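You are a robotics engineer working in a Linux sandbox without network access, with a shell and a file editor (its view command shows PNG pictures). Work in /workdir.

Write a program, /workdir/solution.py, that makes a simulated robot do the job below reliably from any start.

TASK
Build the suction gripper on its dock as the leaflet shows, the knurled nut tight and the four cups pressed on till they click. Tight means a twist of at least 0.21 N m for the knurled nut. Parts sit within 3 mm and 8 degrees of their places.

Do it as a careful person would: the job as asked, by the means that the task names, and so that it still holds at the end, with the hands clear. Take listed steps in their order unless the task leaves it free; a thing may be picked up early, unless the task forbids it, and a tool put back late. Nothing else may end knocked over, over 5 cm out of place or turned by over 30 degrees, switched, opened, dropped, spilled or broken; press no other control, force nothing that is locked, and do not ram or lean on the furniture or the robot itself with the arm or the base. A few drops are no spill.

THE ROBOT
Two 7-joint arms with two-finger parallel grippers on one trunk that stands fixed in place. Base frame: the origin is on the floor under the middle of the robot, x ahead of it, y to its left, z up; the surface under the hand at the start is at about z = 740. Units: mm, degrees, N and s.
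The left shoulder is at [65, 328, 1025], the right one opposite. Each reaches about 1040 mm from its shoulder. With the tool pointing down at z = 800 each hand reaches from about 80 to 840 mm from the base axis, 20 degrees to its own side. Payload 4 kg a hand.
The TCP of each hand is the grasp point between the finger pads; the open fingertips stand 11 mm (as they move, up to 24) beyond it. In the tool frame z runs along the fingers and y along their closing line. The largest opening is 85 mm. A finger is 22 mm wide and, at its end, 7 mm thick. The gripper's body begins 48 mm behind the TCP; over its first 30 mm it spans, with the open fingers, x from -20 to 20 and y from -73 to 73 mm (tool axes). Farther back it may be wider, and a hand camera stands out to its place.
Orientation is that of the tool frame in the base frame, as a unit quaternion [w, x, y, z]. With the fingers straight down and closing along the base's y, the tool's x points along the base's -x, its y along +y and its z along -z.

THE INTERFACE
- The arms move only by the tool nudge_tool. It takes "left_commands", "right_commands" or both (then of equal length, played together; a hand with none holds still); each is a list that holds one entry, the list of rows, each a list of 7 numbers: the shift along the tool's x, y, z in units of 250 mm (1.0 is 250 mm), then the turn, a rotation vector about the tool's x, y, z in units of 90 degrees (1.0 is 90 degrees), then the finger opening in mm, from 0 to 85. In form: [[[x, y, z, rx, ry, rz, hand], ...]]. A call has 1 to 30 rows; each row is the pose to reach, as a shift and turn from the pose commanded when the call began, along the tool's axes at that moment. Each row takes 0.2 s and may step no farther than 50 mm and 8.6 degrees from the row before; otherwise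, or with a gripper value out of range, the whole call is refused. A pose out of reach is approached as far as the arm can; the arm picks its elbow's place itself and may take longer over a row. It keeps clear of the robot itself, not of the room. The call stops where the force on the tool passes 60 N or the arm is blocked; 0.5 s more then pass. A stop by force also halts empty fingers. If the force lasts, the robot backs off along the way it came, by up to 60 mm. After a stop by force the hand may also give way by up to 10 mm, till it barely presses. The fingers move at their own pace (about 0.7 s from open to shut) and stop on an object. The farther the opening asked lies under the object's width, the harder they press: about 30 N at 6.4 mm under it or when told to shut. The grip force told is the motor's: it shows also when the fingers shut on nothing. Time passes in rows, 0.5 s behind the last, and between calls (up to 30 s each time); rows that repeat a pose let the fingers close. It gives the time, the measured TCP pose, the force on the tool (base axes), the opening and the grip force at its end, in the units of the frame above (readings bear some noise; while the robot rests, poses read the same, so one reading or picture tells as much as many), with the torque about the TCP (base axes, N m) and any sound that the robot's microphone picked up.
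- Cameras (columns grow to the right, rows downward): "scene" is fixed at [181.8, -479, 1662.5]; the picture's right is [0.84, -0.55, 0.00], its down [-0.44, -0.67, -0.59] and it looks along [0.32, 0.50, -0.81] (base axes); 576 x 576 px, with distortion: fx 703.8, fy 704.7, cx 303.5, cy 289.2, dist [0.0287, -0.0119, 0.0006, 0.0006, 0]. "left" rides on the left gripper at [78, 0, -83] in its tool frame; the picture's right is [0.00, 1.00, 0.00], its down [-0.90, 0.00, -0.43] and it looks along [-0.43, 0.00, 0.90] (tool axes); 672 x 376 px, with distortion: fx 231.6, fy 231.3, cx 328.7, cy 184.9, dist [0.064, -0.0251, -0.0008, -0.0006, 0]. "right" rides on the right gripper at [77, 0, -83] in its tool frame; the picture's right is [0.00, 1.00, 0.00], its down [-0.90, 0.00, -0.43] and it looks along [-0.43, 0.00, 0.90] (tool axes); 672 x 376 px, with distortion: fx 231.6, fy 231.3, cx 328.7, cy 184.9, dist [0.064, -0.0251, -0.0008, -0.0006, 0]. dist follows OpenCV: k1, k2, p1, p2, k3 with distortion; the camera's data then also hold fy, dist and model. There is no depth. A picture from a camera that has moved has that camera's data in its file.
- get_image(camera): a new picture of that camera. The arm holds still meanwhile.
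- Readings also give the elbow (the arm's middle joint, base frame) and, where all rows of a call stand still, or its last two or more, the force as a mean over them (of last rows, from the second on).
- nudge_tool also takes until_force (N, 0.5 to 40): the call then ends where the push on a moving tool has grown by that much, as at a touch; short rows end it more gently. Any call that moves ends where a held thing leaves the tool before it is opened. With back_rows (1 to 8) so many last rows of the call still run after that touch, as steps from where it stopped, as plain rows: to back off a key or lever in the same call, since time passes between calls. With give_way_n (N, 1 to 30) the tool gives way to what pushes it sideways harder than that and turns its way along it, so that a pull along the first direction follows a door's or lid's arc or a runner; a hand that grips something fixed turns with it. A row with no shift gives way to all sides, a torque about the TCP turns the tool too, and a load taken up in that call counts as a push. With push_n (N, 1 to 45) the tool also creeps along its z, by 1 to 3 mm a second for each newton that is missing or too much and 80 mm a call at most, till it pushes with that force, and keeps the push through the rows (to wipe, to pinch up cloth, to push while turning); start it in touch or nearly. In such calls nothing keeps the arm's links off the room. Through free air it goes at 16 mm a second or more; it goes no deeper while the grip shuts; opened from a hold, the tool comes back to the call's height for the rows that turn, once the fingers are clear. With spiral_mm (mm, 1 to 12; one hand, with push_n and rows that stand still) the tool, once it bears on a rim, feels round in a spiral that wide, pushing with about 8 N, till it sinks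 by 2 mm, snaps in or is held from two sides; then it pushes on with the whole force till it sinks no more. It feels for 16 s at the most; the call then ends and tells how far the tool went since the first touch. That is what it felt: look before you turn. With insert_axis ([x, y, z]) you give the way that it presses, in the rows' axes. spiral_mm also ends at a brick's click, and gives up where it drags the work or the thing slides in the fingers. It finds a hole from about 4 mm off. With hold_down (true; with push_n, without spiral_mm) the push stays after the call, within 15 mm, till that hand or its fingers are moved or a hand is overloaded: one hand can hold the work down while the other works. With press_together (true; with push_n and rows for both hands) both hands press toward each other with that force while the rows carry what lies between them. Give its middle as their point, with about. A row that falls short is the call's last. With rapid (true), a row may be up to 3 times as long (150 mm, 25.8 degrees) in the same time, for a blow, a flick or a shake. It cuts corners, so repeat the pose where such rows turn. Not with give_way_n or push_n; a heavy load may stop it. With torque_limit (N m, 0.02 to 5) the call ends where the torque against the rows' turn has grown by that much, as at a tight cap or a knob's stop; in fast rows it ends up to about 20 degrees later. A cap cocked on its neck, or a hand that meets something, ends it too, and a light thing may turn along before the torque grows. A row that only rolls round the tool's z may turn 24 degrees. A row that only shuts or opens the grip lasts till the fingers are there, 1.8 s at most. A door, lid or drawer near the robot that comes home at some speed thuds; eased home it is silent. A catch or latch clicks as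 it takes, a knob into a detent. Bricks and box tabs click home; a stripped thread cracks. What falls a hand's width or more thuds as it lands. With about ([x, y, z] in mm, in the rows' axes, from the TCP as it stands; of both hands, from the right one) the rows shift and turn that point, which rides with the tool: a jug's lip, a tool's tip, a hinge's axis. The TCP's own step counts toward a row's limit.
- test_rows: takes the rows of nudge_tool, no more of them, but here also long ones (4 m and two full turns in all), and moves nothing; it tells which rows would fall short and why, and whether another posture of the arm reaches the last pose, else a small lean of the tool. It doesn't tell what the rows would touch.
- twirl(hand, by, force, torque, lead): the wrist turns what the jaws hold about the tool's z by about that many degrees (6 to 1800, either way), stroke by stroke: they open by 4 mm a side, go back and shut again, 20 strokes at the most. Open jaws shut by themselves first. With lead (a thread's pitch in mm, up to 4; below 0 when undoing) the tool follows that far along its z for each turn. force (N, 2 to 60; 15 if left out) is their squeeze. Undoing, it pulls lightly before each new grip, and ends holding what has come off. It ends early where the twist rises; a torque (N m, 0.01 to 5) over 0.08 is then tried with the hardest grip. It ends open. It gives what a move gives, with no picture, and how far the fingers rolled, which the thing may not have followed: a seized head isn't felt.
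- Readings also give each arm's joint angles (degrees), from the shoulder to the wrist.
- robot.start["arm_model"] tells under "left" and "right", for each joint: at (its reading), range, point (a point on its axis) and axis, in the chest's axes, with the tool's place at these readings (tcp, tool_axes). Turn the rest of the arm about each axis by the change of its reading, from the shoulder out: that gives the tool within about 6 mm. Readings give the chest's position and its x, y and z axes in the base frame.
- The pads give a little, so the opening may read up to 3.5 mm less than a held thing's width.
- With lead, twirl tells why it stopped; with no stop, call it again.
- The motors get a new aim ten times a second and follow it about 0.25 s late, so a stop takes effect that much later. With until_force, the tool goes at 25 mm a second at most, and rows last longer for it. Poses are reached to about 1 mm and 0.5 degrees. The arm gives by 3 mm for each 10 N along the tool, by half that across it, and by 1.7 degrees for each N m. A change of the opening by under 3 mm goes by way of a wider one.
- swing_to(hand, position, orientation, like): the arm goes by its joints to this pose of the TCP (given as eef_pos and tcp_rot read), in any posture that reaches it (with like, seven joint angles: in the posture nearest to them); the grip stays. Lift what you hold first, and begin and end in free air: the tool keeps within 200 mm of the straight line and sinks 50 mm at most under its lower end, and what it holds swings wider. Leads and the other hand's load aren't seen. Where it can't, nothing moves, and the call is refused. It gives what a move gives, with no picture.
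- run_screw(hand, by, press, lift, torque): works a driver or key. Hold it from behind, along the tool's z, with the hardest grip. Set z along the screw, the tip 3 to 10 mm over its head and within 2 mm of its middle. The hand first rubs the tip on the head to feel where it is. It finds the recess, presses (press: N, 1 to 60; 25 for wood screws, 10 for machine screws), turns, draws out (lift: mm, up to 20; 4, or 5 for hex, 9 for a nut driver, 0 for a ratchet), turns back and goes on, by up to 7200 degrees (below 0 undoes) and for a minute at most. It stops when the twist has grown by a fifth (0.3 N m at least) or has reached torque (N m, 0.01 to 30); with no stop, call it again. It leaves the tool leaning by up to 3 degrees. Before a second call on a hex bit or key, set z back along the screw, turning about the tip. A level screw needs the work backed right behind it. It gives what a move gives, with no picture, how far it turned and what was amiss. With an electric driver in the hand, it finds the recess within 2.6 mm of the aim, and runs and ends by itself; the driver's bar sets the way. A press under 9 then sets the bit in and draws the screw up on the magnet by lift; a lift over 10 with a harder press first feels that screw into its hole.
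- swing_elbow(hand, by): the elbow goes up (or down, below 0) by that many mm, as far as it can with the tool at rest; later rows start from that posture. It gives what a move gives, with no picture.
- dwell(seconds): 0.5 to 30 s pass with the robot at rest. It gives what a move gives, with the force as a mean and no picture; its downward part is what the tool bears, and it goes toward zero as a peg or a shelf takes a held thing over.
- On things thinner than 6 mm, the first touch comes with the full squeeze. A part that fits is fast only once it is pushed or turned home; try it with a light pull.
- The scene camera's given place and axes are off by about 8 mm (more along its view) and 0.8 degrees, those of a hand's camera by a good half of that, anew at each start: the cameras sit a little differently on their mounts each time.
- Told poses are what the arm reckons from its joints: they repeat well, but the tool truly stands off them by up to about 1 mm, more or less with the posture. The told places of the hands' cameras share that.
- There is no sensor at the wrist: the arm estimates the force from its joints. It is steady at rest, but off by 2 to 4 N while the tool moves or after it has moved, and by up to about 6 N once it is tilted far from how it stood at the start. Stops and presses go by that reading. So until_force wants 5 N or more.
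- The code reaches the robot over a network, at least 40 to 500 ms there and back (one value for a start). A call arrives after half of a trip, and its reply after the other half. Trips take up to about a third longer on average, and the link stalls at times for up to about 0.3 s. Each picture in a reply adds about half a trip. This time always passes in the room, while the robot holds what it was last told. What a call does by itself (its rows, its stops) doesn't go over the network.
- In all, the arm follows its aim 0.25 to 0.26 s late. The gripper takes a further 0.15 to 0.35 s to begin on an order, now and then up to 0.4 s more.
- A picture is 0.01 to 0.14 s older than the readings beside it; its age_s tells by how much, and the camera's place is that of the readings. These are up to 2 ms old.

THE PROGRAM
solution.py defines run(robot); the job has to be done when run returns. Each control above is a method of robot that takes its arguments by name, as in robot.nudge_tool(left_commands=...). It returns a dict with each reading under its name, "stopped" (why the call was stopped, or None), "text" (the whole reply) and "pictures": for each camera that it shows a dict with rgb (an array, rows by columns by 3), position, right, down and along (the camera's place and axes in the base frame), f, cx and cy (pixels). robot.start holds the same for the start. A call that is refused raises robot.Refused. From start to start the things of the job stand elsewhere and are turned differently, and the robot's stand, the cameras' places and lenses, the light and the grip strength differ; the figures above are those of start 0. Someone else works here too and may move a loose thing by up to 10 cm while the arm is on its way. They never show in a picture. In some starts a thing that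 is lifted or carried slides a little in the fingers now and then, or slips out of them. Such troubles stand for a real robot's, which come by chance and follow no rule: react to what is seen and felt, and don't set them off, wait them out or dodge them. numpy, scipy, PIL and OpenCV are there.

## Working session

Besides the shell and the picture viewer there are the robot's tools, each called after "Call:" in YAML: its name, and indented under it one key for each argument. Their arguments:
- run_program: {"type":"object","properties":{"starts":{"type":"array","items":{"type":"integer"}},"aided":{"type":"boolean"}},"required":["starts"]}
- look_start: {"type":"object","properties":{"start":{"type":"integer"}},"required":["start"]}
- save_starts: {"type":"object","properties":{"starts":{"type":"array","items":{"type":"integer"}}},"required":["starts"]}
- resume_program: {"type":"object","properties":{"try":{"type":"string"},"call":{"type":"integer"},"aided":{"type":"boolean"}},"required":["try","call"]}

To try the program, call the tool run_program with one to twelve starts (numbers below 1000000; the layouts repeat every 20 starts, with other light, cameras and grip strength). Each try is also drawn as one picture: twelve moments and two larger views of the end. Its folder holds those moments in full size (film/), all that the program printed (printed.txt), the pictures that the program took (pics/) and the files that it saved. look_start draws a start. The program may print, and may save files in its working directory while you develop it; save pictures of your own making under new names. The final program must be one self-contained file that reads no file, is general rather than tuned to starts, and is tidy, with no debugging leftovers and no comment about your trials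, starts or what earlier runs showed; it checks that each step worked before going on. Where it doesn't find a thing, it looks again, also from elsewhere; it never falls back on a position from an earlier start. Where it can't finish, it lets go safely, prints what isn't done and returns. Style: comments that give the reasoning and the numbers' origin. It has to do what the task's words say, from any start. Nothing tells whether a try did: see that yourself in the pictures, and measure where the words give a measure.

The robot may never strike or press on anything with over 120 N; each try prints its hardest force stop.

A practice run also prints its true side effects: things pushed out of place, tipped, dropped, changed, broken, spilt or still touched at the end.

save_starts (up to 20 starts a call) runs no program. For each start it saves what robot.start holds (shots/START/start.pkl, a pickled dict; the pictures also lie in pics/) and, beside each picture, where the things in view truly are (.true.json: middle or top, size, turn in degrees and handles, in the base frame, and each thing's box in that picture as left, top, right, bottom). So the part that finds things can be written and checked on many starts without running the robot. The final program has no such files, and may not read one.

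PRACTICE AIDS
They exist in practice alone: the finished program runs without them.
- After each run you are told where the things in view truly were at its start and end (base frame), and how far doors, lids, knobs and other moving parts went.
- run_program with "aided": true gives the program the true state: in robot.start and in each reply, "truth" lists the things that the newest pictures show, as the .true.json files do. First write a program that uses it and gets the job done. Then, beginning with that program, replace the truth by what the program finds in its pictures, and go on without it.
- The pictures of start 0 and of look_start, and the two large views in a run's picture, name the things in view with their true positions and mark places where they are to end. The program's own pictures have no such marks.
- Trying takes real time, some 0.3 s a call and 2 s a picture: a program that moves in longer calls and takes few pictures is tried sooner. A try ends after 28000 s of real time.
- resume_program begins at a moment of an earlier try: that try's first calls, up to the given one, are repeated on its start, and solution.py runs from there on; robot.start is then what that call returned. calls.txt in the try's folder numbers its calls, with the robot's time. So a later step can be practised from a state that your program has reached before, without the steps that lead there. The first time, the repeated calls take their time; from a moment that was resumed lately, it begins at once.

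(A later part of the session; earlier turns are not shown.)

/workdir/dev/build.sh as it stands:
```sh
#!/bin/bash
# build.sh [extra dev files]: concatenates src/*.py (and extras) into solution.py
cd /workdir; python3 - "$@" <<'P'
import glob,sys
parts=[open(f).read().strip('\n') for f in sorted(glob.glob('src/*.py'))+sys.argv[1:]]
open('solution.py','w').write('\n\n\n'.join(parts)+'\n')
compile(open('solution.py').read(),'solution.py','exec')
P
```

```bash
cd /workdir && cat src/40_arm.py src/50_planning.py
```

```text
# ---------------------------------------------------------------- the arms

UPPER_ARM, FOREARM, WRIST_TO_TCP = 420.8, 314.3, 309.4  # from robot.start["arm_model"]
JOINT_SIGNS = {"left": np.array([-1, 1, 1, 1, 1, 1, 1]), "right": np.array([1, 1, -1, 1, -1, 1, -1])}
CRUISE = TABLE + 230  # a TCP this high carries any part over the rod
FELL_SHORT = "the pose is out of reach"


class Hitch(Exception):
    """Something went otherwise than planned, and the step has to be tried afresh."""


class Trouble(Exception):
    """Something that the program has no answer to."""


def pointing(yaw, lean=0.0):
    """Tool axes with the fingers down and the camera's side towards the heading yaw.

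    A lean above 0 swings the hand's body away from that side, so that the camera rises.
    """
    return turn(Z, yaw) @ turn(Y, -lean) @ np.diag([1.0, -1.0, -1.0])


def yaw_and_lean(hand):
    return heading(hand.R[:, 1]) + 90, float(np.degrees(np.arcsin(hand.R[2, 0])))


def overhead(point, height, yaw=0.0, lean=25.4):
    """The hand's pose with its camera over the point, this high over the table; at 25.4 it looks straight down."""
    R = pointing(yaw, lean)
    return Pose(at_height(point, TABLE + height) - R @ CAMERA.p, R)


class Arm:
    def __init__(self, robot, side):
        self.robot, self.side, self.reply = robot, side, robot.start
        self.sign = 1 if side == "left" else -1
        self.shoulder = np.array(robot.start["chest position"]) + at_height(
            robot.start["arm_model"][side]["point"][0], 0)
        self.offset = np.zeros(3)
        self.pose, self.gap = self.measured(), 85.0
        self.camera = self.told_camera = CAMERA
        self.tint = np.zeros(2)
        self.park = overhead((490, self.sign * 540), 380, lean=0)
        self.barred, self.heard = [], set()  # poses that proved out of reach; sounds of late

    def read(self, name):
        return np.array(self.reply[f"{self.side}_{name}"], float)

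    def measured(self):
        w, x, y, z = self.read("tcp_rot")
        return Pose(self.read("eef_pos") + self.offset, Rotation.from_quat([x, y, z, w]).as_matrix())

    @property
    def opening(self):
        return float(self.read("finger_gap"))

    def joints(self, pose):
        """Joint angles for a pose with the elbow up (the links' 12 mm offsets left out), or None."""
        wrist = pose.p - WRIST_TO_TCP * pose.axis - self.shoulder
        far = norm(wrist)
        if not 260 < far < UPPER_ARM + FOREARM - 8:
            return None
        azimuth = heading(wrist)
        shoulder = np.degrees(np.arccos(wrist[2] / far)
                              - np.arccos((UPPER_ARM ** 2 - FOREARM ** 2 + far ** 2) / (2 * UPPER_ARM * far)))
        elbow = np.degrees(np.arccos((far ** 2 - UPPER_ARM ** 2 - FOREARM ** 2) / (2 * UPPER_ARM * FOREARM)))
        m = (turn(Z, azimuth) @ turn(Y, shoulder + elbow)).T @ pose.R * [-1, -1, 1]
        return np.array([azimuth, shoulder, 0, elbow, heading(m[:, 2]), np.degrees(np.arccos(m[2, 2])),
                         heading((-m[2, 0], m[2, 1]))])

    def reaches(self, pose, spare=10):
        """Whether the pose is in reach with some degrees to spare, clear of the trunk and the parked arm."""
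        j, wrist = self.joints(pose), pose.p - WRIST_TO_TCP * pose.axis
        return (j is not None and abs(j[4]) < 130 - spare and 5 + spare < j[5] < 117 - spare / 2
                and abs(j[6]) < 175 - spare and abs(j[0]) < 100 and wrist[0] > 290 - 0.8 * min(abs(wrist[1]), 200)
                and min(self.sign * wrist[1], self.sign * pose.p[1]) > -240
                and not any(apart(pose.p, bar.p) < 30 and norm(turn_between(pose.R, bar.R)) < 25 for bar in self.barred))

    def between(self, start, goal):
        """The way from start to goal as a function of 0..1, turning the way round that the wrist allows."""
        roll = wrap(yaw_and_lean(goal)[0] - yaw_and_lean(start)[0])
        a, b = self.joints(start), self.joints(goal)
        if a is not None and b is not None and norm(goal.p - start.p) + abs(roll) > 30:
            roll += 360 * round(((b[0] - b[6]) - (a[0] - a[6]) - roll) / 360)
        rest = turn_between(start.R, turn(Z, -roll) @ goal.R)
        return lambda s: Pose(start.p + s * (goal.p - start.p), turn(Z, s * roll) @ start.R @ turn_by(s * rest))

    def steps(self, start, goal, pace):
        """Poses for the rows from start to goal, speeding up and slowing down over about two rows."""
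        way = self.between(start, goal)
        turned = sum(norm(turn_between(way(s).R, way(s + 0.25).R)) for s in (0, 0.25, 0.5, 0.75))
        rows = max(norm(goal.p - start.p) / pace, turned / 8.0)
        sizes = np.ones(max(1, int(np.ceil(rows))))
        if norm(goal.p - start.p) > 25:
            sizes = np.r_[0.5, np.ones(int(np.ceil(max(rows - 1, 0)))), 0.5, 0.2]
        return [way(s) for s in np.cumsum(sizes) / sizes.sum()]

    def move(self, *goals, pace=45.0, rest=0, gap=None, **options):
        """Goes through the goals in straight lines; pace is in mm a row. Returns why it stopped, or None."""
        self.gap = self.gap if gap is None else float(np.clip(gap, 0, 85))
        poses, last = [], self.pose
        for goal in goals:
            poses += self.steps(last, goal, pace)
            last = goal
        poses += [last] * rest
        while poses:
            rows = []
            for pose in poses[:30]:
                turned = turn_between(self.pose.R, pose.R)
                if norm(turned) > 165:
                    break
                rows.append([*(self.pose.local(pose.p) / 250).tolist(), *(turned / 90).tolist(), self.gap])
            self.reply = self.robot.nudge_tool(**{f"{self.side}_commands": [rows]}, **options)
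            self.pose, poses = poses[len(rows) - 1], poses[len(rows):]
            stopped, now = self.reply["stopped"], self.measured()
            if not stopped and not options and "short" in self.reply["text"]:
                stopped = FELL_SHORT
            self.heard.add(self.reply.get("heard"))
            if stopped or "push_n" in options:
                self.pose = now
            if stopped:
                return stopped
        return None

    def grip(self, gap):
        self.move(rest=1, gap=gap)
        return self.opening

    def swing(self, goal):
        """Goes by the joints, into the posture with the elbow up."""
        x, y, z, w = Rotation.from_matrix(goal.R).as_quat().tolist()
        self.reply = self.robot.swing_to(hand=self.side, position=(goal.p - self.offset).tolist(),
                                         orientation=[w, x, y, z],
                                         like=(self.joints(goal) * JOINT_SIGNS[self.side]).tolist())
        self.pose = self.measured()

    @property
    def twisted(self):
        """Near the shoulder's axis the arm can slip into a posture from which it soon runs into a joint's end."""
        joints, upright = self.read("joint angles"), self.joints(self.pose)
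        return abs(joints[2]) > 100 or (joints[1] < -10 and upright is not None and upright[1] > 5)

    def untwist(self):
        self.move(Pose(at_height(self.pose.p, max(self.pose.p[2], self.park.p[2])), self.pose.R))
        self.swing(self.park)

    def raise_elbow(self):
        """The elbow sinks sideways little by little, and the reach is reckoned with it up."""
        if abs(self.read("joint angles")[2]) > 20:
            self.reply = self.robot.swing_elbow(hand=self.side, by=300)
            self.pose = self.measured()

    def picture(self):
        return self.robot.get_image(camera=self.side)["pictures"][self.side]

    def view(self, picture):
        """A picture also tells where the hand is, more finely than the readings do."""
        hand = told_pose(picture) * self.told_camera.inverse()
        return View(picture, hand, self.opening, self.camera, self.tint)

    def look(self):
        view = self.view(self.picture())
        self.offset, self.pose = self.offset + view.hand.p - self.measured().p, view.hand
        return view

    def sweep(self, poses):
        """Views from these poses. Their readings' mean also gives the camera's told place in the hand."""
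        pictures, mounts = [], []
        for pose in poses:
            self.swing(pose)
            pictures.append(self.picture())
            mounts.append(self.measured().inverse() * told_pose(pictures[-1]))
        self.camera = self.told_camera = Pose(np.mean([mount.p for mount in mounts], 0),
                                              Rotation.from_matrix([mount.R for mount in mounts]).mean().as_matrix())
        return [self.view(picture) for picture in pictures]
# ---------------------------------------------------------------- room for the hand

HEADROOM = 3.0  # under the hand; heights are known to about 1 mm
MARGINS = {9: 0.0, 5: 0.4, 3: 1.2, 2: 2.5}  # room beside the hand in mm, and the cost of having no more


@cache
def underside(opening, width, lean):
    """Points on what faces down of a hand that shuts from the opening to the width, at yaw 0."""
    # The parts behind the fingers are given 3 mm more, since a small turn of the hand moves them.
    fingers = [Block(*box) for gap in (opening, width) for box in finger_boxes(gap)]
    body = [Block(low - 3, high + 3) for low, high in hand_boxes(opening)[len(fingers) // 2:]]
    points = np.vstack([block.skin(3) for block in fingers] + [block.skin(6) for block in body])
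    R = pointing(0, lean)
    covered = np.any([block.inside(points - R[2], 0.01) for block in fingers + body], 0)
    return points[~covered] @ R.T


def hand_points(hand, opening, width):
    yaw, lean = yaw_and_lean(hand)
    return underside(round(opening), round(width), round(lean)) @ turn(Z, yaw).T + hand.p


class Terrain:
    """The height of the things over each square millimetre of the table."""

    def __init__(self, things):
        self.maps = {0: np.zeros(np.multiply(Room.CELLS, int(Room.CELL)), np.uint8)}
        hulls = [hull for thing in things if thing.kind != "leaflet" for hull in thing.hulls]
        for leaflet in (thing for thing in things if thing.kind == "leaflet"):
            hulls += [leaflet.pose(Block((0, -215, z), (2, 215, z + 5)).corners) for z in range(0, 305, 5)]
        for hull in sorted(hulls, key=lambda hull: hull[:, 2].max()):
            outline = cv2.convexHull(np.int32((hull[:, 1::-1] - Room.CORNER[::-1]) * 16))
            cv2.fillConvexPoly(self.maps[0], outline, int(min(round(hull[:, 2].max() - TABLE), 255)), shift=4)

    def rise(self, points, margin):
        """How far the points have to rise to have headroom over all that lies within the margin beside them."""
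        if margin not in self.maps:
            disc = cv2.getStructuringElement(cv2.MORPH_ELLIPSE, (2 * margin + 1,) * 2)
            self.maps[margin] = cv2.dilate(self.maps[0], disc)
        heights = self.maps[margin]
        row, column = (points[:, :2] - (Room.CORNER - 0.5)).astype(int).T
        return float((heights.take(row * heights.shape[1] + column, mode="clip") - points[:, 2]).max()) + TABLE + HEADROOM

    def fit(self, points, most_rise=0.0):
        """The cost of coming straight down to the points or a little short of them, and how far short."""
        options = []
        for margin, cost in reversed(MARGINS.items()):
            rise = max(self.rise(points, margin), 0)
            if rise > most_rise + 0.01:
                break
            options.append((cost + 0.08 * rise, rise))
        return min(options, default=(np.inf, 0))


# ---------------------------------------------------------------- ways to hold a part

# Stretches of a part's axis beside which the pads can bear: from, to, the width there, and the opening that
# passes over the part with about 5 mm a side. The crosses are taken at the hub, between their arms.
ZONES = {"sleeve": [(0, 46, 50, 60)], "ring": [(0, 18.7, 54, 64)], "manifold": [(2, 31, 52.8, 66)],
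         "filter": [(0, 18, 16, 26)], "stem": [(16, 38, 14, 25), (8, 16, 23.2, 33)],
         "retainer": [(5, 17.5, 28.2, 39)], "nut": [(0, 14.6, 31, 41)],
         "cup": [(30, 35.5, 41, 50), (17, 24.8, 36.4, 50)]}
# How far over its seat a part may be let go: the palm meets the rod, or the fingers the manifold, before the
# part is home, and it slides down the column or the port from there. The nut's thread starts 10 mm up.
SLIDES = {"sleeve": 42, "ring": 24, "filter": 22, "nut": 9}

Hold = namedtuple("Hold", "part contact width opening cost")  # part: its pose in the hand
Pick = namedtuple("Pick", "cost arm part hand hold")
Plan = namedtuple("Plan", "cost pick put step")  # put: the hand's pose at the end; step: None on the table


def part_axes(kind, yaw, tilt):
    """A part's axes when its y or its diagonal lies along the closing line of a hand at this yaw."""
    return tipped(yaw, tilt) @ turn(Z, 0 if kind in ROUND else 45)


@cache
def all_holds(kind, angle):
    """The holds, best first, in which the hand's lean and the part's tilt add up to the angle."""
    R, holds = pointing(0).T @ part_axes(kind, 0, angle), []
    shifts = np.array([(x, 0, z) for x in np.arange(-21, 22, 1.5) for z in np.arange(-25, 25, 1.0)])
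    for first, last, width, opening in ZONES[kind]:
        along = np.linspace(first, last, 41)
        origins = shifts + fingertips(width) * Z - (first + last) / 2 * R[:, 2]
        line = origins[:, None] + along[:, None] * R[:, 2] - fingertips(width) * Z
        on_pad = (np.abs(line[..., 0]) < 10) & (line[..., 2] < -1) & (line[..., 2] > -36)
        for origin, points, on in zip(origins, line, on_pad):
            borne = on.mean() * (last - first)
            if borne >= 5:
                # Good is a long line of contact, near the pad's middle line and 11 mm behind its tip.
                x, _, z = points[on].mean(0)
                holds.append(Hold(Pose(origin, R), np.array([x, 0, z + fingertips(width)]), width, opening,
                                  4 / borne + abs(x) / 7 + abs(z + 11) / 15))
    return sorted(holds, key=lambda hold: hold.cost)


def clear_of_hand(kind, hold):
    """Whether nothing of the part but where it is gripped comes within 1 mm of the hand."""
    skin = hold.part(SHAPES[kind].skin)
    boxes = hand_boxes(hold.width + (1 if kind in ROUND else 3))[:, :, None] + np.array([[[-1, 0, -1]], [[1, 0, 1]]])
    return not np.all((skin > boxes[:, 0]) & (skin < boxes[:, 1]), -1).any()


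@cache
def useful_holds(kind, lean, tilt, new_tilt):
    """The best hold that keeps the hand off the table before and after, and others higher up or to a side."""
    def over_foot(hold, lean):
        R = pointing(0, lean)
        foot = (hold.part.p + SHAPES[kind].points @ hold.part.R.T) @ R[2]
        return underside(round(hold.opening), round(hold.width), round(lean))[:, 2].min() - foot.min()

    found, least = [], {-1: HEADROOM, 0: HEADROOM, 1: HEADROOM}
    for hold in all_holds(kind, lean + tilt):
        side = int(np.clip(hold.contact[0] / 4, -1, 1))
        if over_foot(hold, lean) >= least[side] and over_foot(hold, lean + tilt - new_tilt) >= 0 \
                and (kind in ROUND or not side) and clear_of_hand(kind, hold):
            found.append(hold)
            least[side] = over_foot(hold, lean) + max(1.9, SHAPES[kind].height / 15)
    return found


# ---------------------------------------------------------------- what to do next


def cheapest(plans):
    return min(filter(None, plans), key=lambda plan: plan.cost, default=None)


def upright_lean(held):
    """The hand's lean at which a part that is held so stands upright."""
    return float(np.degrees(np.arctan2(held.axis[0], -held.axis[2])))


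class Planner:
    """Works out, from what is known of the room, which hand takes which part how and where to."""

    def __init__(self, room, arms):
        self.room, self.arms = room, arms
        self.out_of_the_way = []  # where parts stand that can wait there for their turn

    @staticmethod
    def effort(arm, hand):
        """The cost of a pose for an arm: infinite if it, or the height to travel at, is out of reach."""
        if not (arm.reaches(hand) and arm.reaches(Pose(at_height(hand.p, CRUISE), hand.R))):
            return np.inf
        return (abs(arm.joints(hand)[6]) / 165) ** 4 + max(apart(hand.p, arm.shoulder) - 500, 0) / 300

    @staticmethod
    def sides(part):
        """The ways to come at a part: its origin, the hand's yaw, and the part's tilt towards the camera."""
        if part.lies:
            ends = [(part.pose.p, part.yaw)]
            if part.kind in EITHER_WAY_UP:
                ends.append((part.pose(part.solid.height * Z), part.yaw + 180))
            return [(origin, yaw + 90 - 90 * way, way * round(part.pose.tilt)) for origin, yaw in ends for way in (1, -1)]
        if part.kind in ROUND:
            return [(part.pose.p, yaw, 0 if part.stands else 180) for yaw in range(0, 360, 10)]
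        return [(part.pose.p, part.yaw + yaw, 0) for yaw in (45, 135, 225, 315)]

    def picks(self, part, terrain, leans, turn_to=None):
        """Ways to take the part and then hold it at the tilt turn_to, best first, each with its lean by then."""
        options = []
        for (origin, yaw, tilt), lean in itertools.product(self.sides(part), leans):
            tilt = -180 if tilt == 180 and lean > 0 else tilt
            new_tilt = tilt if turn_to is None else np.sign(tilt) * turn_to
            new_lean, frame = lean + tilt - new_tilt, Pose(origin, part_axes(part.kind, yaw, tilt))
            for hold in useful_holds(part.kind, lean, tilt, new_tilt) if abs(new_lean) <= 60 else ():
                options.append((hold.cost + (abs(lean) + abs(new_lean)) / 30, frame, hold, new_lean))
        best, bound = {}, np.inf
        for cost, frame, hold, new_lean in sorted(options, key=lambda option: option[0]):
            if cost > bound:
                break
            hand = frame * hold.part.inverse()
            cost += terrain.fit(hand_points(hand, hold.opening, hold.width))[0]
            for arm in self.arms if cost < bound else ():
                # A hand that already hovers there has just seen the part, and is best left as it is.
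                total = (cost + self.effort(arm, hand) + min(apart(arm.pose.p, hand.p), 150) / 300
                         + min(norm(turn_between(arm.pose.R, hand.R)), 25) / 80)
                if total < best.get((arm, id(hold), new_lean), (np.inf,))[0]:
                    best[arm, id(hold), new_lean] = Pick(total, arm, part, hand, hold)
                    bound = min(bound, total + 1.0)
        return sorted(((pick, key[2]) for key, pick in best.items()), key=lambda entry: entry[0].cost)

    def puts(self, pick, lean, yaws, place, terrain, most_rise):
        """The poses of the hand, with their costs, that bring the part to place(its axes)."""
        for yaw in yaws:
            hand = place(pointing(yaw, lean) @ pick.hold.part.R) * pick.hold.part.inverse()
            cost = self.effort(pick.arm, hand) + abs(wrap(yaw - yaw_and_lean(pick.hand)[0])) / 400
            if cost < np.inf:
                tight, rise = terrain.fit(hand_points(hand, pick.hold.opening, pick.hold.width), most_rise)
                if tight < np.inf:
                    yield cost + tight, hand.shifted(rise * Z)

    def seating(self, pick, lean, step, terrain):
        """The best plan that brings a part, upright at this lean of the hand, to its seat."""
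        seat = self.room.seat(step)
        yaws = range(0, 360, 10) if step.kind in ROUND else seat.yaw + np.arange(45, 360, 90)
        return cheapest(Plan(pick.cost + cost, pick, hand, step) for cost, hand in self.puts(
            pick, lean, yaws, lambda R: Pose(seat.p, R), terrain, SLIDES.get(step.kind, 0)))

    def mounting(self, part, step, things):
        """The best plan that takes a standing part straight to its seat among these things, or None."""
        if not part.stands:
            return None
        terrain, best = Terrain([thing for thing in things if thing is not part]), None
        # The nut is run down by the wrist, so the tool must stand along the rod.
        for pick, lean in self.picks(part, terrain, (0,) if part.kind == "nut" else (0, -12, 12)):
            if not best or pick.cost < best.cost:
                best = cheapest([best, self.seating(pick, lean, step, terrain)])
        return best

    def free_spots(self, part, terrain):
        """Places on the bare table with room all round, best first: roomy, near the part and easy to reach."""
        room = ndimage.distance_transform_edt(terrain.maps[0][::5, ::5] == 0) * Room.CELL
        room = np.minimum(room, self.room.inland - 10) - part.solid.span / 2
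        cells = np.argwhere(room[::5, ::5] > 35) * 5
        spots, room = cells * Room.CELL + Room.CORNER, room[tuple(cells.T)]
        from_dock, from_part = (np.linalg.norm(spots - thing.middle[:2], axis=1)
                                for thing in (self.room.one("dock"), part))
        stretch = np.min([np.linalg.norm(spots - arm.shoulder[:2], axis=1) for arm in self.arms], 0)
        cost = np.maximum(90 - room, 0) / 25 + (from_part + from_dock) / 500 + np.abs(stretch - 470) / 100
        cost[(from_dock < 190) | (from_part < 40) | (stretch > 620)] = np.inf
        return [spots[i] for i in np.argsort(cost)[:40] if cost[i] < np.inf]

    @staticmethod
    def leans(kind):
        """Past 57 degrees the hand's camera or its back would meet the table."""
        return (0, *range(-57, 58, 6)) if kind in ROUND else range(-24, 25, 12)

    def setting_down(self, pick, lean, terrain, most_rise=HEADROOM + 0.5):
        """The best plan that sets a part on a free spot, lying only in a way that lets it be stood up."""
        kind, solid = pick.part.kind, pick.part.solid
        for spot in self.free_spots(pick.part, terrain):
            for cost, hand in sorted(self.puts(pick, lean, range(0, 360, 20), lambda R: resting(solid, spot, R, TABLE),
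                                               terrain, most_rise), key=lambda entry: entry[0]):
                there = Thing(kind, hand * pick.hold.part)
                if cost < 1.5 and (not there.lies or self.picks(there, terrain, self.leans(kind), 0)):
                    return Plan(pick.cost + cost, pick, hand, None)
        return None

    def putting_away(self, pick):
        """A plan that sets the part in hand down, standing if that can be done, else as it can rest."""
        terrain, lean = Terrain(self.room.things), upright_lean(pick.hold.part)
        leans = [wrap(lean - way * tilt) for tilt in LOOKS[pick.part.kind].tilts for way in (1, -1)]
        return next(filter(None, (self.setting_down(pick, lean, terrain, rise) for rise in (HEADROOM + 0.5, 20)
                                  for lean in leans if abs(lean) <= 60)), None)

    def shifting(self, part):
        """A plan that takes a part to a free spot, if it can be done so also a step nearer to standing."""
        terrain = Terrain(self.room.others(part))
        # The hand can turn a part by 110 degrees at most, so one on its head is first laid on its side.
        turns = [] if part.stands else [0] if part.lies else [round(LOOKS[part.kind].tilts[-2])]
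        for turn_to in turns + [None]:
            for pick, lean in self.picks(part, terrain, self.leans(part.kind), turn_to)[:8]:
                plan = self.setting_down(pick, lean, terrain)
                if plan:
                    return plan
        return None

    def freeing(self, part):
        """A plan that shifts the part, or first a neighbour that makes it hard to get at."""
        def ease(*gone):
            picks = self.picks(part, Terrain(self.room.others(part, *gone)), self.leans(part.kind))
            return picks[0][0].cost if picks else np.inf

        near = [other for other in self.room.loose() if other is not part
                and apart(other.middle, part.middle) < 70 + (other.solid.span + part.solid.span) / 2]
        near.sort(key=lambda other: apart(other.middle, part.middle))
        now = ease()
        first = [other for other in near if ease(other) < now - 1.5] if now > 4.5 else []
        return next(filter(None, map(self.shifting, first + [part] + near)), None)

    def clearing(self, radius):
        """A plan that shifts a part from within this radius of the dock, where the gripper would bar the way."""
        room = self.room
        for part in sorted(room.loose(), key=lambda part: apart(part.middle, room.one("dock").middle)):
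            last = [step for step in STEPS if step.kind == part.kind][-1]
            before = STEPS[:STEPS.index(last)]
            if (len(before) > 2 and apart(part.middle, room.one("dock").middle) < radius
                    and not any(apart(part.middle, point) < 3 for point in self.out_of_the_way)):
                gone = {step.kind for step in before} - {part.kind}
                plan = self.mounting(part, last, [thing for thing in room.things if thing.kind not in gone]
                                     + [Thing(step.kind, room.seat(step)) for step in before])
                plan = None if plan and plan.pick.cost < 3.5 else self.freeing(part)
                if plan:
                    return plan
                self.out_of_the_way.append(part.middle)
        return None

    def revised(self, plan):
        """The plan made anew for what a close look has shown of its part, or None if that is quite different."""
        old = plan.pick.part
        for part in self.room.loose():
            if part.kind == old.kind and apart(part.middle, old.middle) < 12 and abs(part.pose.tilt - old.pose.tilt) < 30:
                return self.mounting(part, plan.step, self.room.things) if plan.step else self.shifting(part)
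        return None

    def next_move(self, step):
        """The plan that brings the step nearer, or None."""
        # The dock's plate is cleared before the sleeve goes on, and a hand's width round it before the manifold.
        parts = [part for part in self.room.loose() if part.kind == step.kind]
        return (self.clearing({"sleeve": 80, "manifold": 175}.get(step.kind, 0))
                or cheapest(self.mounting(part, step, self.room.things) for part in parts)
                or cheapest(map(self.freeing, parts)))
```

```bash
cd /workdir && cat src/30_finding.py
```

```text
# ---------------------------------------------------------------- finding things

# What is looked for together, in this order, and the least patch (mm2) that is worth explaining: a third or
# so of the smallest outline. Large things come first, since they stand behind or under the small ones.
FIXTURES = [(("board",), 15000), (("leaflet",), 9000), (("dock", "manifold"), 3000)]
PARTS = [(("manifold",), 3000), (("retainer",), 500), (("ring",), 400), (("cup",), 350), (("filter",), 80),
         (("sleeve", "nut", "stem"), 150)]


def postures(kind):
    """The (yaw, tilt) that are tried for a kind of thing."""
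    for tilt in LOOKS[kind].tilts:
        if kind in ROUND:
            yaws = [0] if tilt % 180 == 0 else range(0, 180 if kind in EITHER_WAY_UP else 360, 15)
        else:
            yaws = {"board": range(0, 360, 6), "leaflet": range(-45, 46, 3)}.get(kind, range(0, 90, 9))
        yield from ((yaw, tilt) for yaw in yaws)


def stencil(view, thing):
    """A window round the thing's outline: its corner, the pixels of its colour, and a band outside."""
    uv = np.clip(view.project(thing.points), -150, view.size + 150)
    corner = np.floor(uv.min(0)).astype(int) - 6
    size = np.ceil(uv.max(0)).astype(int) + 7 - corner
    heights = view.paint(thing.hulls, corner, size)
    inside = heights > 0
    band = grown(inside, 5) & ~grown(inside, 2)
    if thing.kind in SHINY and thing.stands:
        # Upright walls of bright metal mirror the table; only the faces on top show grey.
        inside &= heights == view.paint([hull[hull[:, 2] > hull[:, 2].max() - 0.5] for hull in thing.hulls],
                                        corner, size)
    return corner, inside, band


def best_views(views, thing, most=3):
    """The nearest views that have the thing's middle in sight."""
    def sees(view):
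        uv = view.project(thing.middle if thing.kind != "leaflet" else thing.pose.p)
        return view.holds(uv, 3) and view.camera.local(thing.middle)[2] > 30 and \
            not view.hidden[int(uv[1]), int(uv[0])]
    return sorted(filter(sees, views), key=lambda view: norm(view.eye - thing.middle))[:most]


class Room:
    """What is known of the table and of the things on it."""

    CELL, CORNER, CELLS = 5.0, np.array([100.0, -1000.0]), (220, 400)

    def __init__(self):
        self.things, self.inland = [], None
        self.mounted, self.twist = {}, 0.0

    def one(self, kind):
        return next((thing for thing in self.things if thing.kind == kind), None)

    def others(self, *things):
        return [thing for thing in self.things if thing not in things]

    def replace(self, old, new):
        self.things = self.others(old) + ([new] if new else [])
        return new

    def loose(self):
        return [thing for thing in self.others(*self.mounted.values()) if thing.kind in ZONES]

    def seat(self, step):
        return seat_of(step, self.one("dock").pose, self.twist)

    def mount(self, step):
        self.mounted[step] = self.replace(self.mounted.get(step), Thing(step.kind, self.seat(step)))

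    def map_table(self, views):
        """The table is the hull of the largest green patch; each cell holds its distance from the edge."""
        cells = np.moveaxis(np.indices(self.CELLS), 0, -1) * self.CELL + self.CORNER
        points = np.dstack([cells, np.full(self.CELLS, TABLE)])
        green, seen = np.zeros((2, *self.CELLS))
        for view in views:
            uv = view.project(points)
            sees = view.holds(uv) & (sample(np.float32(view.hidden), uv) == 0)
            green, seen = green + sees * sample(view.colours["green"], uv), seen + sees
        # Averaged over 45 mm, the floor's grain drops out, and the edge comes to lie about 1 cm inside.
        labels, _ = ndimage.label(ndimage.uniform_filter(green / np.maximum(seen, 1), 9) > 0.75)
        table = np.zeros(self.CELLS, np.uint8)
        largest = np.uint8(labels == 1 + np.argmax(np.bincount(labels.ravel())[1:]))
        cv2.fillConvexPoly(table, cv2.convexHull(cv2.findNonZero(largest)), 1)
        self.inland = ndimage.distance_transform_edt(table) * self.CELL

    def fence_off_leaflet(self):
        """Takes the ground under the leaflet and its stand, 260 mm deep, out of the table."""
        leaflet = self.one("leaflet")
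        cells = np.moveaxis(np.indices(self.CELLS), 0, -1) * self.CELL + self.CORNER - leaflet.pose.p[:2]
        x, y = np.moveaxis(cells @ turn(Z, leaflet.yaw)[:2, :2], -1, 0)
        self.inland = np.minimum(self.inland, np.hypot(np.maximum(np.abs(x - 130) - 130, 0),
                                                       np.maximum(np.abs(y) - 215, 0)))

    def from_edge(self, points):
        cells = (np.asarray(points)[..., :2] - self.CORNER) / self.CELL
        row, column = np.moveaxis(np.clip(np.round(cells), 0, np.subtract(self.CELLS, 1)).astype(int), -1, 0)
        return self.inland[row, column]

    def level(self, point):
        """The height of what a part with its middle over the point stands on."""
        for kind, height in (("board", 14), ("dock", 22), ("dock", 10)):
            base = self.one(kind)
            if base and base.solid.inside(at_height(base.pose.local(point), height - 0.5)):
                return TABLE + height
        return TABLE + (14 if self.one("board") and self.one("board").solid.pieces[0].inside(
            at_height(self.one("board").pose.local(point), 1)) else 0)

    def evidence(self, view, colour, others):
        """How much each pixel has the colour, and whether it tells: known things of that colour do not."""
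        tells = ~grown(view.cover([thing for thing in others if thing.colour == colour]) > 0, 1)
        if colour == "grey":
            tells &= cv2.resize(np.uint8(self.from_edge(view.ground) > 0), tuple(view.size.tolist())) > 0
        return view.colours[colour], tells

    def outline(self, views, thing, others):
        """How well the thing's colour fills its outline and ends there: 1 at best, None if it is hidden."""
        scores, weights = [], []
        for view in views:
            corner, inside, band = stencil(view, thing)
            colour, tells = self.evidence(view, thing.colour, others)
            tells = tells & (view.cover(others) <= max(thing.middle[2] - TABLE, 15))
            colour, tells = window(colour, corner, inside.shape[::-1]), window(tells, corner, inside.shape[::-1]) > 0
            if (inside & tells).sum() > (0.02 if thing.kind == "leaflet" else 0.35) * inside.sum():
                scores.append(colour[inside & tells].mean() - colour[band & tells].sum() / band.sum())
                weights.append((inside & tells).mean() / norm(view.eye - thing.middle) ** 2)
        return float(np.average(scores, weights=weights)) if scores else None

    def refine(self, views, thing, others, reaches=(4, 2.5, 1.5, 1), search=0):
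        """Fits a thing that rests on something to the pictures. Its merit stays 0 unless they bear it out."""
        views, solid = best_views(views, thing), thing.solid
        turns = thing.lies or thing.kind not in ROUND
        rocks = thing.lies and thing.kind == "stem"

        def place(x):
            R = tipped(thing.yaw + x[2], thing.pose.tilt + x[3])
            return resting(solid, thing.middle[:2] + x[:2], R, thing.foot)

        targets = [(view, solid, place, view.cover(others)) for view in views]
        start = likeliest(targets, grid(*[np.arange(-search, search + 1, 2.0)] * 2, [0], [0])) if search else None
        x, edges = fit_edges(targets, [5, 5, 8 if turns else 1e-3, 4 if rocks else 1e-3], reaches, start=start)
        thing = Thing(thing.kind, place(x))
        thing.filled = self.outline(views, thing, others)
        # A true thing fills 0.5 to 0.95 of its outline and shows 0.3 to 0.8 of its edges.
        if thing.filled is not None and thing.filled > 0.4 and edges > 0.15:
            thing.merit = thing.filled + edges
        return thing

    def slide(self, view, gain, band_gain, kind, R, uv, level, reach):
        """Slides a thing's outline from the pixel uv to where it takes in most of its colour."""
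        solid = SHAPES[kind]
        height = resting(solid, np.zeros(2), R, level)(solid.middle)[2]
        anchor = (R @ solid.middle) * (kind == "leaflet")
        for _ in range(1 if np.max(reach) < 25 else 2):
            at = view.on_level(uv, level if kind == "leaflet" else height) + anchor
            corner, inside, band = stencil(view, Thing(kind, resting(solid, at, R, level)))
            size = np.array(inside.shape[::-1]) + 2 * reach
            gains = sum(cv2.matchTemplate(window(image, corner - reach, size), np.float32(mask), cv2.TM_CCORR)
                        for image, mask in ((gain, inside), (band_gain, band)))
            _, best, _, shift = cv2.minMaxLoc(gains)
            uv, reach = uv + shift - reach, np.array([12, 12])
        at = view.on_level(uv, level if kind == "leaflet" else height) + anchor
        return best, Thing(kind, resting(solid, at, R, level))

    def explain(self, views, view, patch, kinds, others):
        """The thing that best accounts for a patch of colour in one of the views, or None."""
        colour, tells = self.evidence(view, LOOKS[kinds[0]].colour, others)
        tells = tells & (view.cover(others) <= 25)
        gain, band_gain = (np.where(patch, 2, 1) * colour - 1) * tells, -colour * tells
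        pixels = np.argwhere(patch)[:, ::-1]
        uv, reach = (pixels.min(0) + pixels.max(0)) / 2, np.ptp(pixels, axis=0) // 2 + 3
        tried = []
        for kind in kinds:
            for yaw, tilt in postures(kind):
                for level in sorted({TABLE} | {self.level(p) for p in view.on_level(pixels[::40], TABLE + 20)
                                               if kind in ROUND}):
                    score, thing = self.slide(view, gain, band_gain, kind, tipped(yaw, tilt), uv, level, reach)
                    if kind not in ROUND or any(self.level(thing.middle + off) == level
                                                for off in (0 * X, 4 * X, -4 * X, 4 * Y, -4 * Y)):
                        tried.append((score, (kind, tilt, level), thing))
        tried.sort(key=lambda entry: -entry[0])
        matches, counts = [], Counter()
        for score, posture, thing in tried:
            counts[posture] += 1
            if score > max(0.5 * tried[0][0], 0) and counts[posture] <= 2 and len(matches) < 8:
                matches.append(self.refine(views, thing, others))
        return best_of(thing for thing in matches if thing.kind == "leaflet" or self.from_edge(thing.middle) > 8)

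    def patches(self, view, colour, least_area):
        """The patches of a colour that no known thing accounts for, with their angle off the plumb line."""
        amount, tells = self.evidence(view, colour, self.things)
        tells &= view.cover(self.things) <= 25
        count, labels, stats, middles = cv2.connectedComponentsWithStats(np.uint8((amount > 0.5) & tells))
        for i in range(1, count):
            point = view.on_level(middles[i], TABLE + 15)
            slant = np.degrees(np.arctan2(apart(point, view.eye), view.eye[2] - point[2]))
            if stats[i, 4] * view.pixel_size(point) ** 2 > least_area and slant < 58 and self.from_edge(point) > 0:
                patch = labels == i
                cut = (grown(patch, 3) & view.hidden).any() or not view.holds(np.argwhere(patch)[:, ::-1], 1).all()
                yield slant + 30 * cut, view, patch

    def discover(self, views, kinds, least_area):
        """Adds the things of these kinds (all of one colour) that the views show and that are not known yet."""
        colour = LOOKS[kinds[0]].colour
        patches = [patch for view in views for patch in self.patches(view, colour, least_area)]
        for _, view, patch in sorted(patches, key=lambda entry: entry[0]):
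            # Things that touch make one patch; what is left of it is explained in turn.
            for _ in range(4):
                patch = patch & self.evidence(view, colour, self.things)[1]
                core = np.argwhere(cv2.erode(np.uint8(patch), np.ones((3, 3), np.uint8)))
                if not len(core) or patch.sum() * view.pixel_size(view.on_level(core[0, ::-1], TABLE + 15)) ** 2 < least_area:
                    break
                thing = self.explain(views, view, patch, kinds, self.things)
                if not thing:
                    break
                self.things.append(thing)
        for kind in kinds:
            while self.missing(kind) < 0:
                self.replace(min((thing for thing in self.others(*self.mounted.values()) if thing.kind == kind),
                                 key=lambda thing: thing.merit), None)

    def missing(self, kind):
        return LOOKS[kind].count - sum(thing.kind == kind for thing in self.things)

    def discover_missing(self, views, groups=PARTS):
        for kinds, least_area in groups:
            if any(self.missing(kind) for kind in kinds):
                self.discover(views, kinds, least_area)
                if kinds == ("leaflet",) and self.one("leaflet"):
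                    self.fence_off_leaflet()

    def confirm(self, views, kinds, least_area):
        """Finds a large thing afresh in the last view, which has it whole, and keeps what fits all views best."""
        old = self.one(kinds[0])
        self.replace(old, None)
        self.discover(views[-1:], kinds, least_area)
        new = self.one(kinds[0])
        fits = [self.refine(views, thing, self.others(new), search=search)
                for thing in (old, new) if thing for search in (0, 24)]
        self.replace(new, best_of(fits) or old)

    def update(self, view, part=None):
        """Brings the loose parts up to date with a close picture; the one it was taken of is judged afresh."""
        for thing in sorted(self.loose(), key=lambda thing: thing is part):
            others = self.others(thing)
            if apart(thing.middle, view.eye) > 1.1 * (view.eye[2] - TABLE) + 60 or not best_views([view], thing):
                continue
            fitted = self.refine([view], thing, others, (6, 4, 2.5, 1.5, 1))
            if thing is part and fitted.filled is not None:
                amount, tells = self.evidence(view, thing.colour, others)
                patch = (amount > 0.5) & tells & grown(view.paint(thing.hulls), 12) & (view.cover(others) <= 25)
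                fresh = self.explain([view], view, patch, (thing.kind,), others) if patch.sum() > 20 else None
                self.replace(thing, best_of([fitted, fresh]))
            elif fitted.merit > max(0.85, thing.merit - 0.15):
                self.replace(thing, fitted)
            elif fitted.filled is not None and fitted.filled < 0.15:
                self.replace(thing, None)
        self.discover_missing([view])

    def refit_gripper(self, view, step, in_front):
        """Fits the dock with all that is on it to a close picture. Returns the step's seat as seen there."""
        dock, spot = self.one("dock"), self.seat(step._replace(seat=step.entry)).p

        def dock_at(x):
            # It may also seem to lean a little about the spot that matters, if the camera is a little off.
            return Pose(spot + x[:3], turn_by((x[5], x[6], x[3]))) * dock.pose.shifted(-spot)

        def target(thing, place):
            return view, thing.solid, place, view.cover(self.others(thing) + in_front)

        targets = {None: target(dock, dock_at)}
        for done, thing in self.mounted.items():
            targets[done] = target(thing, lambda x, done=done: seat_of(done, dock_at(x), self.twist + x[4]))
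        start = np.zeros(7)
        if len(self.mounted) < 3:
            start = likeliest(targets.values(), grid(*[np.arange(-6, 6.1, 1.0)] * 2, *[[0]] * 5))
        elif step.kind in ("filter", "stem", "retainer"):
            start = likeliest(targets.values(), grid(*[np.arange(-2, 2.1, 1.0)] * 2, [0], [0], np.arange(-6, 6.1), [0], [0]))
        x, support = fit_edges(targets.values(), [1.5, 1.5, 0.7, 0.5, 2, 0.2, 0.2], (3, 2, 1.5, 1, 1), start=start)
        self.support = support
        if support < 0.2:
            return None
        self.twist += x[4]
        self.replace(dock, Thing("dock", Pose(dock.pose.p + [x[0], x[1], 0], turn(Z, dock.yaw + x[3]))))
        for done in self.mounted:
            self.mount(done)
        seat = seat_of(step, dock_at(x), self.twist)
        # The manifold and the stems have play of their own, up to 0.8 mm.
        host = STEPS[2] if step.kind in ("filter", "stem") else STEPS[7 + step.port] if step.kind == "cup" else None
        if host:
            _, solid, _, cover = targets[host]
            pose = seat_of(host, dock_at(x), self.twist)
            off, _ = fit_edges([(view, solid, lambda x: pose.shifted([x[0], x[1], 0]), cover)], [0.4, 0.4], (2, 1.5, 1))
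            seat = seat.shifted([off[0], off[1], 0])
        return seat

    def height_over_seat(self, view, step):
        """How far over its seat a close picture shows the step's part, upright; None if it doesn't."""
        seat = self.refit_gripper(view, step, [Thing(step.kind, self.seat(step))] * (step.kind != "filter"))
        seat = seat or self.seat(step)
        if step.kind == "filter":
            # A filter that is home lies 10 mm deep: there is bronze in the port's mouth and none round it.
            mouth = view.paint([seat(hull) for hull in Lathe([(27.9, 10.6), (28, 10.6)]).hulls()]) > 0
            near = view.paint([seat(hull) for hull in Lathe([(28, 18), (44, 18)]).hulls()]) > 0
            bronze, tells = self.evidence(view, "bronze", self.loose())
            self.note = bronze[mouth].mean(), bronze[near & tells & ~grown(mouth, 1)].sum() / mouth.sum()
            return 0.0 if self.note[0] > 0.1 and self.note[1] < 0.1 else None
        targets = [(view, SHAPES[step.kind], seat.shifted, view.cover(self.things))]
        start = likeliest(targets, grid([-1, 0, 1], [-1, 0, 1], np.arange(-2, 68 if step.port is None else 14, 2)))
        off, support = fit_edges(targets, [0.7, 0.7, 1], start=start)
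        self.note = off, support
        return float(off[2]) if support > 0.25 else None


def best_of(things):
    return max((thing for thing in things if thing and thing.merit), key=lambda thing: thing.merit, default=None)


# ---------------------------------------------------------------- where the hand's camera truly sits


class Pads:
    """The edges of the open finger pads that their camera sees against a brighter ground."""

    middle, span = np.zeros(3), 100.0

    def __init__(self, gap):
        lines = []
        for y in (gap / 2, -gap / 2):
            out = np.sign(y) * Y
            lines += [segment_points((-5, y, 11), (5, y, 11), 0.5), segment_points((-11, y, -25), (-11, y, 4), 1),
                      segment_points((11, y, -26.1) + 2.5 * out, (11, y, -26.1) + 6 * out, 0.4),
                      segment_points((9.5, y, 10.1) + 0.7 * out, (9.5, y, 10.1) + 5 * out, 0.4)]
        self.edges = tuple(map(np.vstack, zip(*lines)))
        self.inner = self.edges[0][np.abs(self.edges[0][:, 1]) == gap / 2]

    def visible_edges(self, eye, step):
        return self.edges


def pad_picture(views):
    """The brightest of the views' pixels: only the hand stays dark in it."""
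    view = copy.copy(views[0])
    view.smooth = np.max([other.smooth for other in views], 0)
    return view


def pad_target(view):
    return view, Pads(view.gap), lambda x: view.hand, np.zeros_like(view.hidden, np.uint8)


def camera_from_pads(views, camera):
    """The camera's place in the hand, from where the pads stand in its pictures."""
    view = pad_picture(views)
    inner = Pads(view.gap).inner
    # The told place is off by about 5 mm; the search goes to over three times that.
    steps = np.arange(-17, 17.1, 1.0)
    shifts = np.stack(np.meshgrid(steps, steps, steps), -1).reshape(-1, 1, 3)
    inner, bright = inner[::4], np.log(view.smooth.mean(2) + 4)
    inward = -np.sign(inner[:, 1:2]) * Y
    rises = np.concatenate([
        np.clip(sample(bright, view.pixels(camera.local(inner + inward - some)))
                - sample(bright, view.pixels(camera.local(inner - inward - some))), -0.5, 0.5).sum(1)
        for some in np.array_split(shifts, 4)])
    camera = camera.shifted(shifts[np.argmax(rises), 0])
    x, support = fit_edges([pad_target(view)], [3, 3, 3], (4, 3, 2, 1.5, 1), lambda x: camera.shifted(x))
    return camera.shifted(x)


def camera_from_things(views, camera, room):
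    """Refines the camera's pose in the hand till the pads and the large things fit in all its views at once."""
    things = [thing for thing in map(room.one, ("board", "dock")) if thing]
    targets = [pad_target(pad_picture(views))]
    for i, thing in enumerate(things):
        def place(x, k=7 + 3 * i, pose=thing.pose):
            return Pose(pose.p + [x[k], x[k + 1], x[6]], turn(Z, x[k + 2]) @ pose.R)

        targets += [(view, thing.solid, place, view.cover(room.others(thing))) for view in best_views(views, thing, 4)]

    def mount(x):
        return camera * Pose(x[:3], turn_by(x[3:6]))

    # The camera's shift and turn, the table's height, and each thing's place and turn.
    spread = [2, 2, 2, 0.6, 0.6, 0.6, 1.5] + [5, 5, 2] * len(things)
    return mount(fit_edges(targets, spread, (4, 3, 2, 1.5, 1, 1), mount)[0])


def table_tint(views):
    """Most of what lies before the robot is bare table, and that is the greenest of it."""
    found = np.vstack([tints(view.rgb)[1::4, 1::4][(np.abs(view.ground[..., 0] - 575) < 175)
                                                   & (np.abs(view.ground[..., 1]) < 400) & ~view.hidden[1::4, 1::4]]
                       for view in views])
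    return np.median(found[found[:, 1] > np.percentile(found[:, 1], 30)], 0)
```

```bash
cd /workdir && cat src/20_view.py; dev/build.sh dev/dbg.py
```

```text
# ---------------------------------------------------------------- pictures

EDGE_SLOPE = 10.0  # colour change per pixel that counts as half clear; the grain gives 2 to 5


def told_pose(picture):
    u, _, vt = np.linalg.svd(np.array([picture[k] for k in ("right", "down", "along")], float).T)
    return Pose(picture["position"], u @ vt)


def tints(rgb):
    """Red over blue and green over both, as logarithms, which shadows leave as they are."""
    red, green, blue = np.moveaxis(np.log(cv2.GaussianBlur(np.float32(rgb), (0, 0), 1.0) + 4), -1, 0)
    return np.dstack([red - blue, green - (red + blue) / 2])


def ramp(value, zero, one):
    return np.clip((value - zero) / (one - zero), 0, 1)


class View:
    """One picture of a hand's camera. camera is its pose in the hand, tint the table's in that camera."""

    def __init__(self, picture, hand, gap, camera, tint):
        self.rgb = np.asarray(picture["rgb"])
        self.size = np.array(self.rgb.shape[1::-1])
        self.focal = np.array([picture["f"], picture.get("fy", picture["f"])], float)
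        self.centre = np.array([picture["cx"], picture["cy"]], float)
        self.dist = np.array(picture.get("dist", np.zeros(5)), float)
        self.hand, self.gap = hand, gap
        self.smooth = cv2.GaussianBlur(np.float32(self.rgb), (0, 0), 0.7)
        self.adjust(camera, tint)

    def adjust(self, camera, tint):
        self.camera = self.hand * camera
        boxes = hand_boxes(self.gap)[:10].tolist() + [((-20, -74, -75), (20, 74, -48))]
        self.hidden = grown(self.paint([self.hand(Block(*box).corners) for box in boxes]), 2)
        self.painted = {}
        self.ground = self.on_level(np.moveaxis(np.indices(self.size[::-1] // 4)[::-1], 0, -1) * 4 + 1.5, TABLE)
        # Against the green table, (warm, green) is (-0.74, 0) for the cups, (0.85, -0.39) for the
        # retainer, (0.78, -0.12) for the ring, (0.8, 0.08) for the filters, (0, -0.09) for anything grey.
        warm, green = np.moveaxis(tints(self.rgb) - np.float32(tint), -1, 0)
        hue, warmth = green / np.maximum(warm, 0.1), ramp(warm, 0.2, 0.55)
        plain = ramp(np.abs(warm), 0.25, 0.12)
        self.colours = {"blue": ramp(warm, -0.2, -0.5), "red": warmth * ramp(hue, -0.25, -0.35),
                        "orange": warmth * ramp(hue, -0.35, -0.25) * ramp(hue, -0.03, -0.09),
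                        "bronze": warmth * ramp(hue, -0.11, -0.04),
                        "grey": plain * ramp(green, -0.02, -0.065),
                        "green": ramp(np.abs(warm), 0.15, 0.08) * ramp(green, -0.05, -0.02)}

    @property
    def eye(self):
        return self.camera.p

    def pixels(self, points):
        """Pixels of points that are given in the camera's frame."""
        depth = np.maximum(points[..., 2], 1.0)
        x, y = points[..., 0] / depth, points[..., 1] / depth
        # The lens's formula folds back outside the picture, so it is held at the corners' value.
        r2 = np.minimum(x * x + y * y, 2.8)
        k1, k2, p1, p2, k3 = self.dist
        radial = 1 + r2 * (k1 + r2 * (k2 + r2 * k3))
        return np.stack([x * radial + 2 * p1 * x * y + p2 * (r2 + 2 * x * x),
                         y * radial + 2 * p2 * x * y + p1 * (r2 + 2 * y * y)], -1) * self.focal + self.centre

    def project(self, points):
        return self.pixels(self.camera.local(points))

    def on_level(self, uv, z):
        """Where the pixels' rays meet the height z."""
        uv = np.asarray(uv, float)
        xy = (uv - self.centre) / self.focal
        for _ in range(6):
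            xy = xy + (uv - self.pixels(np.append(xy, np.ones_like(xy[..., :1]), -1) * 100)) / self.focal
        rays = np.append(xy, np.ones_like(xy[..., :1]), -1) @ self.camera.R.T
        return self.eye + rays * ((z - self.eye[2]) / np.minimum(rays[..., 2:], -0.02))

    def holds(self, uv, margin=2):
        return np.all((uv >= margin) & (uv <= self.size - 1 - margin), axis=-1)

    def pixel_size(self, point):
        """Millimetres to a pixel there."""
        return max(self.camera.local(point)[2], 40) / self.focal[0]

    def paint(self, hulls, corner=(0, 0), size=None):
        """Convex pieces, each as the height of its top over the table, in the picture or a window of it."""
        image = np.zeros(tuple((self.size if size is None else size)[::-1]), np.uint8)
        uv = (np.clip(self.project(np.vstack(hulls)) - corner, -9000, 9000) * 16).astype(np.int32)
        outlines = np.split(uv, np.cumsum([len(hull) for hull in hulls])[:-1])
        tops = np.clip([hull[:, 2].max() - TABLE for hull in hulls], 1, 254)
        for i in np.argsort(tops):
            cv2.fillConvexPoly(image, cv2.convexHull(outlines[i]), int(tops[i]), shift=4)
        return image

    def cover(self, things):
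        """For each pixel the height over the table up to which the things or the hand hide what is there."""
        cover = np.uint8(self.hidden) * 255
        for thing in things:
            if thing not in self.painted:
                self.painted[thing] = cv2.dilate(self.paint(thing.hulls), np.ones((3, 3), np.uint8))
            cover = np.maximum(cover, self.painted[thing])
        return cover


def grown(mask, pixels):
    return cv2.dilate(np.uint8(mask), cv2.getStructuringElement(cv2.MORPH_ELLIPSE, (2 * pixels + 1,) * 2)) > 0


def window(image, corner, size, outside=0):
    return cv2.warpAffine(np.float32(image), np.float32([[1, 0, -corner[0]], [0, 1, -corner[1]]]),
                          (int(size[0]), int(size[1])), flags=cv2.INTER_NEAREST, borderValue=outside)


def sample(image, uv):
    """The image's values at pixels (rows by columns by 2), interpolated."""
    uv = np.clip(uv, -2000, 2000).astype(np.float32)
    return cv2.remap(image, uv[..., 0], uv[..., 1], cv2.INTER_LINEAR, borderMode=cv2.BORDER_REPLICATE)


# ---------------------------------------------------------------- fitting edges


def drawn_edges(view, solid, pose, cover):
    """Visible edge points of a solid (in its own frame), with their pixels and normals there."""
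    step = max(0.8, 1.5 * view.pixel_size(pose(solid.middle)), solid.span / 110)
    points, tangents = solid.visible_edges(pose.local(view.eye), step)
    uv = view.project(pose(points))
    along = view.project(pose(points + 0.2 * tangents)) - uv
    keep = view.holds(uv, 4) & (view.camera.local(pose(points))[:, 2] > 20)
    keep &= np.linalg.norm(along, axis=1) > 0.03 / step
    column, row = np.round(uv[keep]).astype(int).T
    keep[keep] = cover[row, column] < np.clip(pose(points[keep])[:, 2] - TABLE + 2, 1, 255)
    return points[keep], uv[keep], unit(along[keep] @ [[0, 1], [-1, 0]])


def nearest_edges(view, uv, normals, reach):
    """For each point the likeliest edge along its normal: how far off in pixels, and how clear."""
    t = np.arange(-np.ceil(reach) - 1, np.ceil(reach) + 1.1, 0.5)
    profile = sample(view.smooth, uv[:, None] + t[:, None] * normals[:, None])
    slope = np.linalg.norm(profile[:, 2:] - profile[:, :-2], axis=2)
    before, here, after = slope[:, :-2], slope[:, 1:-1], slope[:, 2:]
    clear = here ** 2 / (here ** 2 + EDGE_SLOPE ** 2) * ((here >= before) & (here > after))
    best = np.argmax(clear * np.exp(-0.5 * (1.5 * t[2:-2] / reach) ** 2), 1)
    pick = np.arange(len(uv)), best
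    bend = np.minimum(before[pick] - 2 * here[pick] + after[pick], -1e-3)
    return t[2:-2][best] + np.clip(0.25 * (before[pick] - after[pick]) / bend, -0.3, 0.3), clear[pick]


def likeliest(targets, candidates, typical=None):
    """Of the candidates for x (see fit_edges), the one that lays the drawn edges on the steepest slopes."""
    scores = np.zeros(len(candidates))
    for view, solid, place, cover in targets:
        points, _, normals = drawn_edges(view, solid, place(0 * candidates[0] if typical is None else typical), cover)
        if len(points):
            uv = np.array([view.project(place(x)(points)) for x in candidates])
            slopes = np.linalg.norm(sample(view.smooth, uv + 1.3 * normals) - sample(view.smooth, uv - 1.3 * normals), axis=2)
            scores += np.sum(slopes ** 2 / (slopes ** 2 + (2 * EDGE_SLOPE) ** 2), 1)
    return candidates[np.argmax(scores)]


def grid(*axes):
    return np.array(list(itertools.product(*axes)), float)


def fit_edges(targets, spread, reaches=(3, 2, 1.5, 1), mount=None, start=None):
    """Fits the edges of solids to those in the pictures, searching so many pixels round by round.

    A target is (view, solid, place, cover): place(x) is the solid's pose, cover what may hide it.
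    mount(x), if given, is the camera's pose in the hand. x is expected within spread of start, or of 0.
    Returns x and the share of the drawn edges that the pictures bear out.
    """
    spread = np.asarray(spread, float)
    x = start = np.zeros(len(spread)) if start is None else start

    def camera(view, x):
        return view.hand * mount(x) if mount else view.camera

    def misses(x):
        return np.concatenate([np.sum((view.pixels(camera(view, x).local(place(x)(points))) - goal) * normals, 1)
                               for view, place, points, goal, normals, _ in marks])

    for reach in reaches:
        marks = []
        for view, solid, place, cover in targets:
            view.camera = camera(view, x)
            points, uv, normals = drawn_edges(view, solid, place(x), cover)
            if len(points) >= 8:
                off, clear = nearest_edges(view, uv, normals, reach)
                marks.append((view, place, points, uv + off[:, None] * normals, normals, clear))
        if not marks:
            return x, 0.0
        clear, miss = np.concatenate([mark[-1] for mark in marks]), misses(x)
        slopes = np.stack([misses(x + step) - miss for step in np.diag(spread / 100)], 1) * 100 / spread
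        for _ in range(6):
            weight = clear / (1 + (miss / (0.35 * reach)) ** 2)
            step = np.linalg.solve((slopes.T * weight) @ slopes + np.diag(1 / spread ** 2),
                                   (slopes.T * weight) @ miss + (x - start) / spread ** 2)
            x, miss = x - step, miss - slopes @ step
    return x, float(np.mean(clear * (np.abs(miss) < 0.8)))
```

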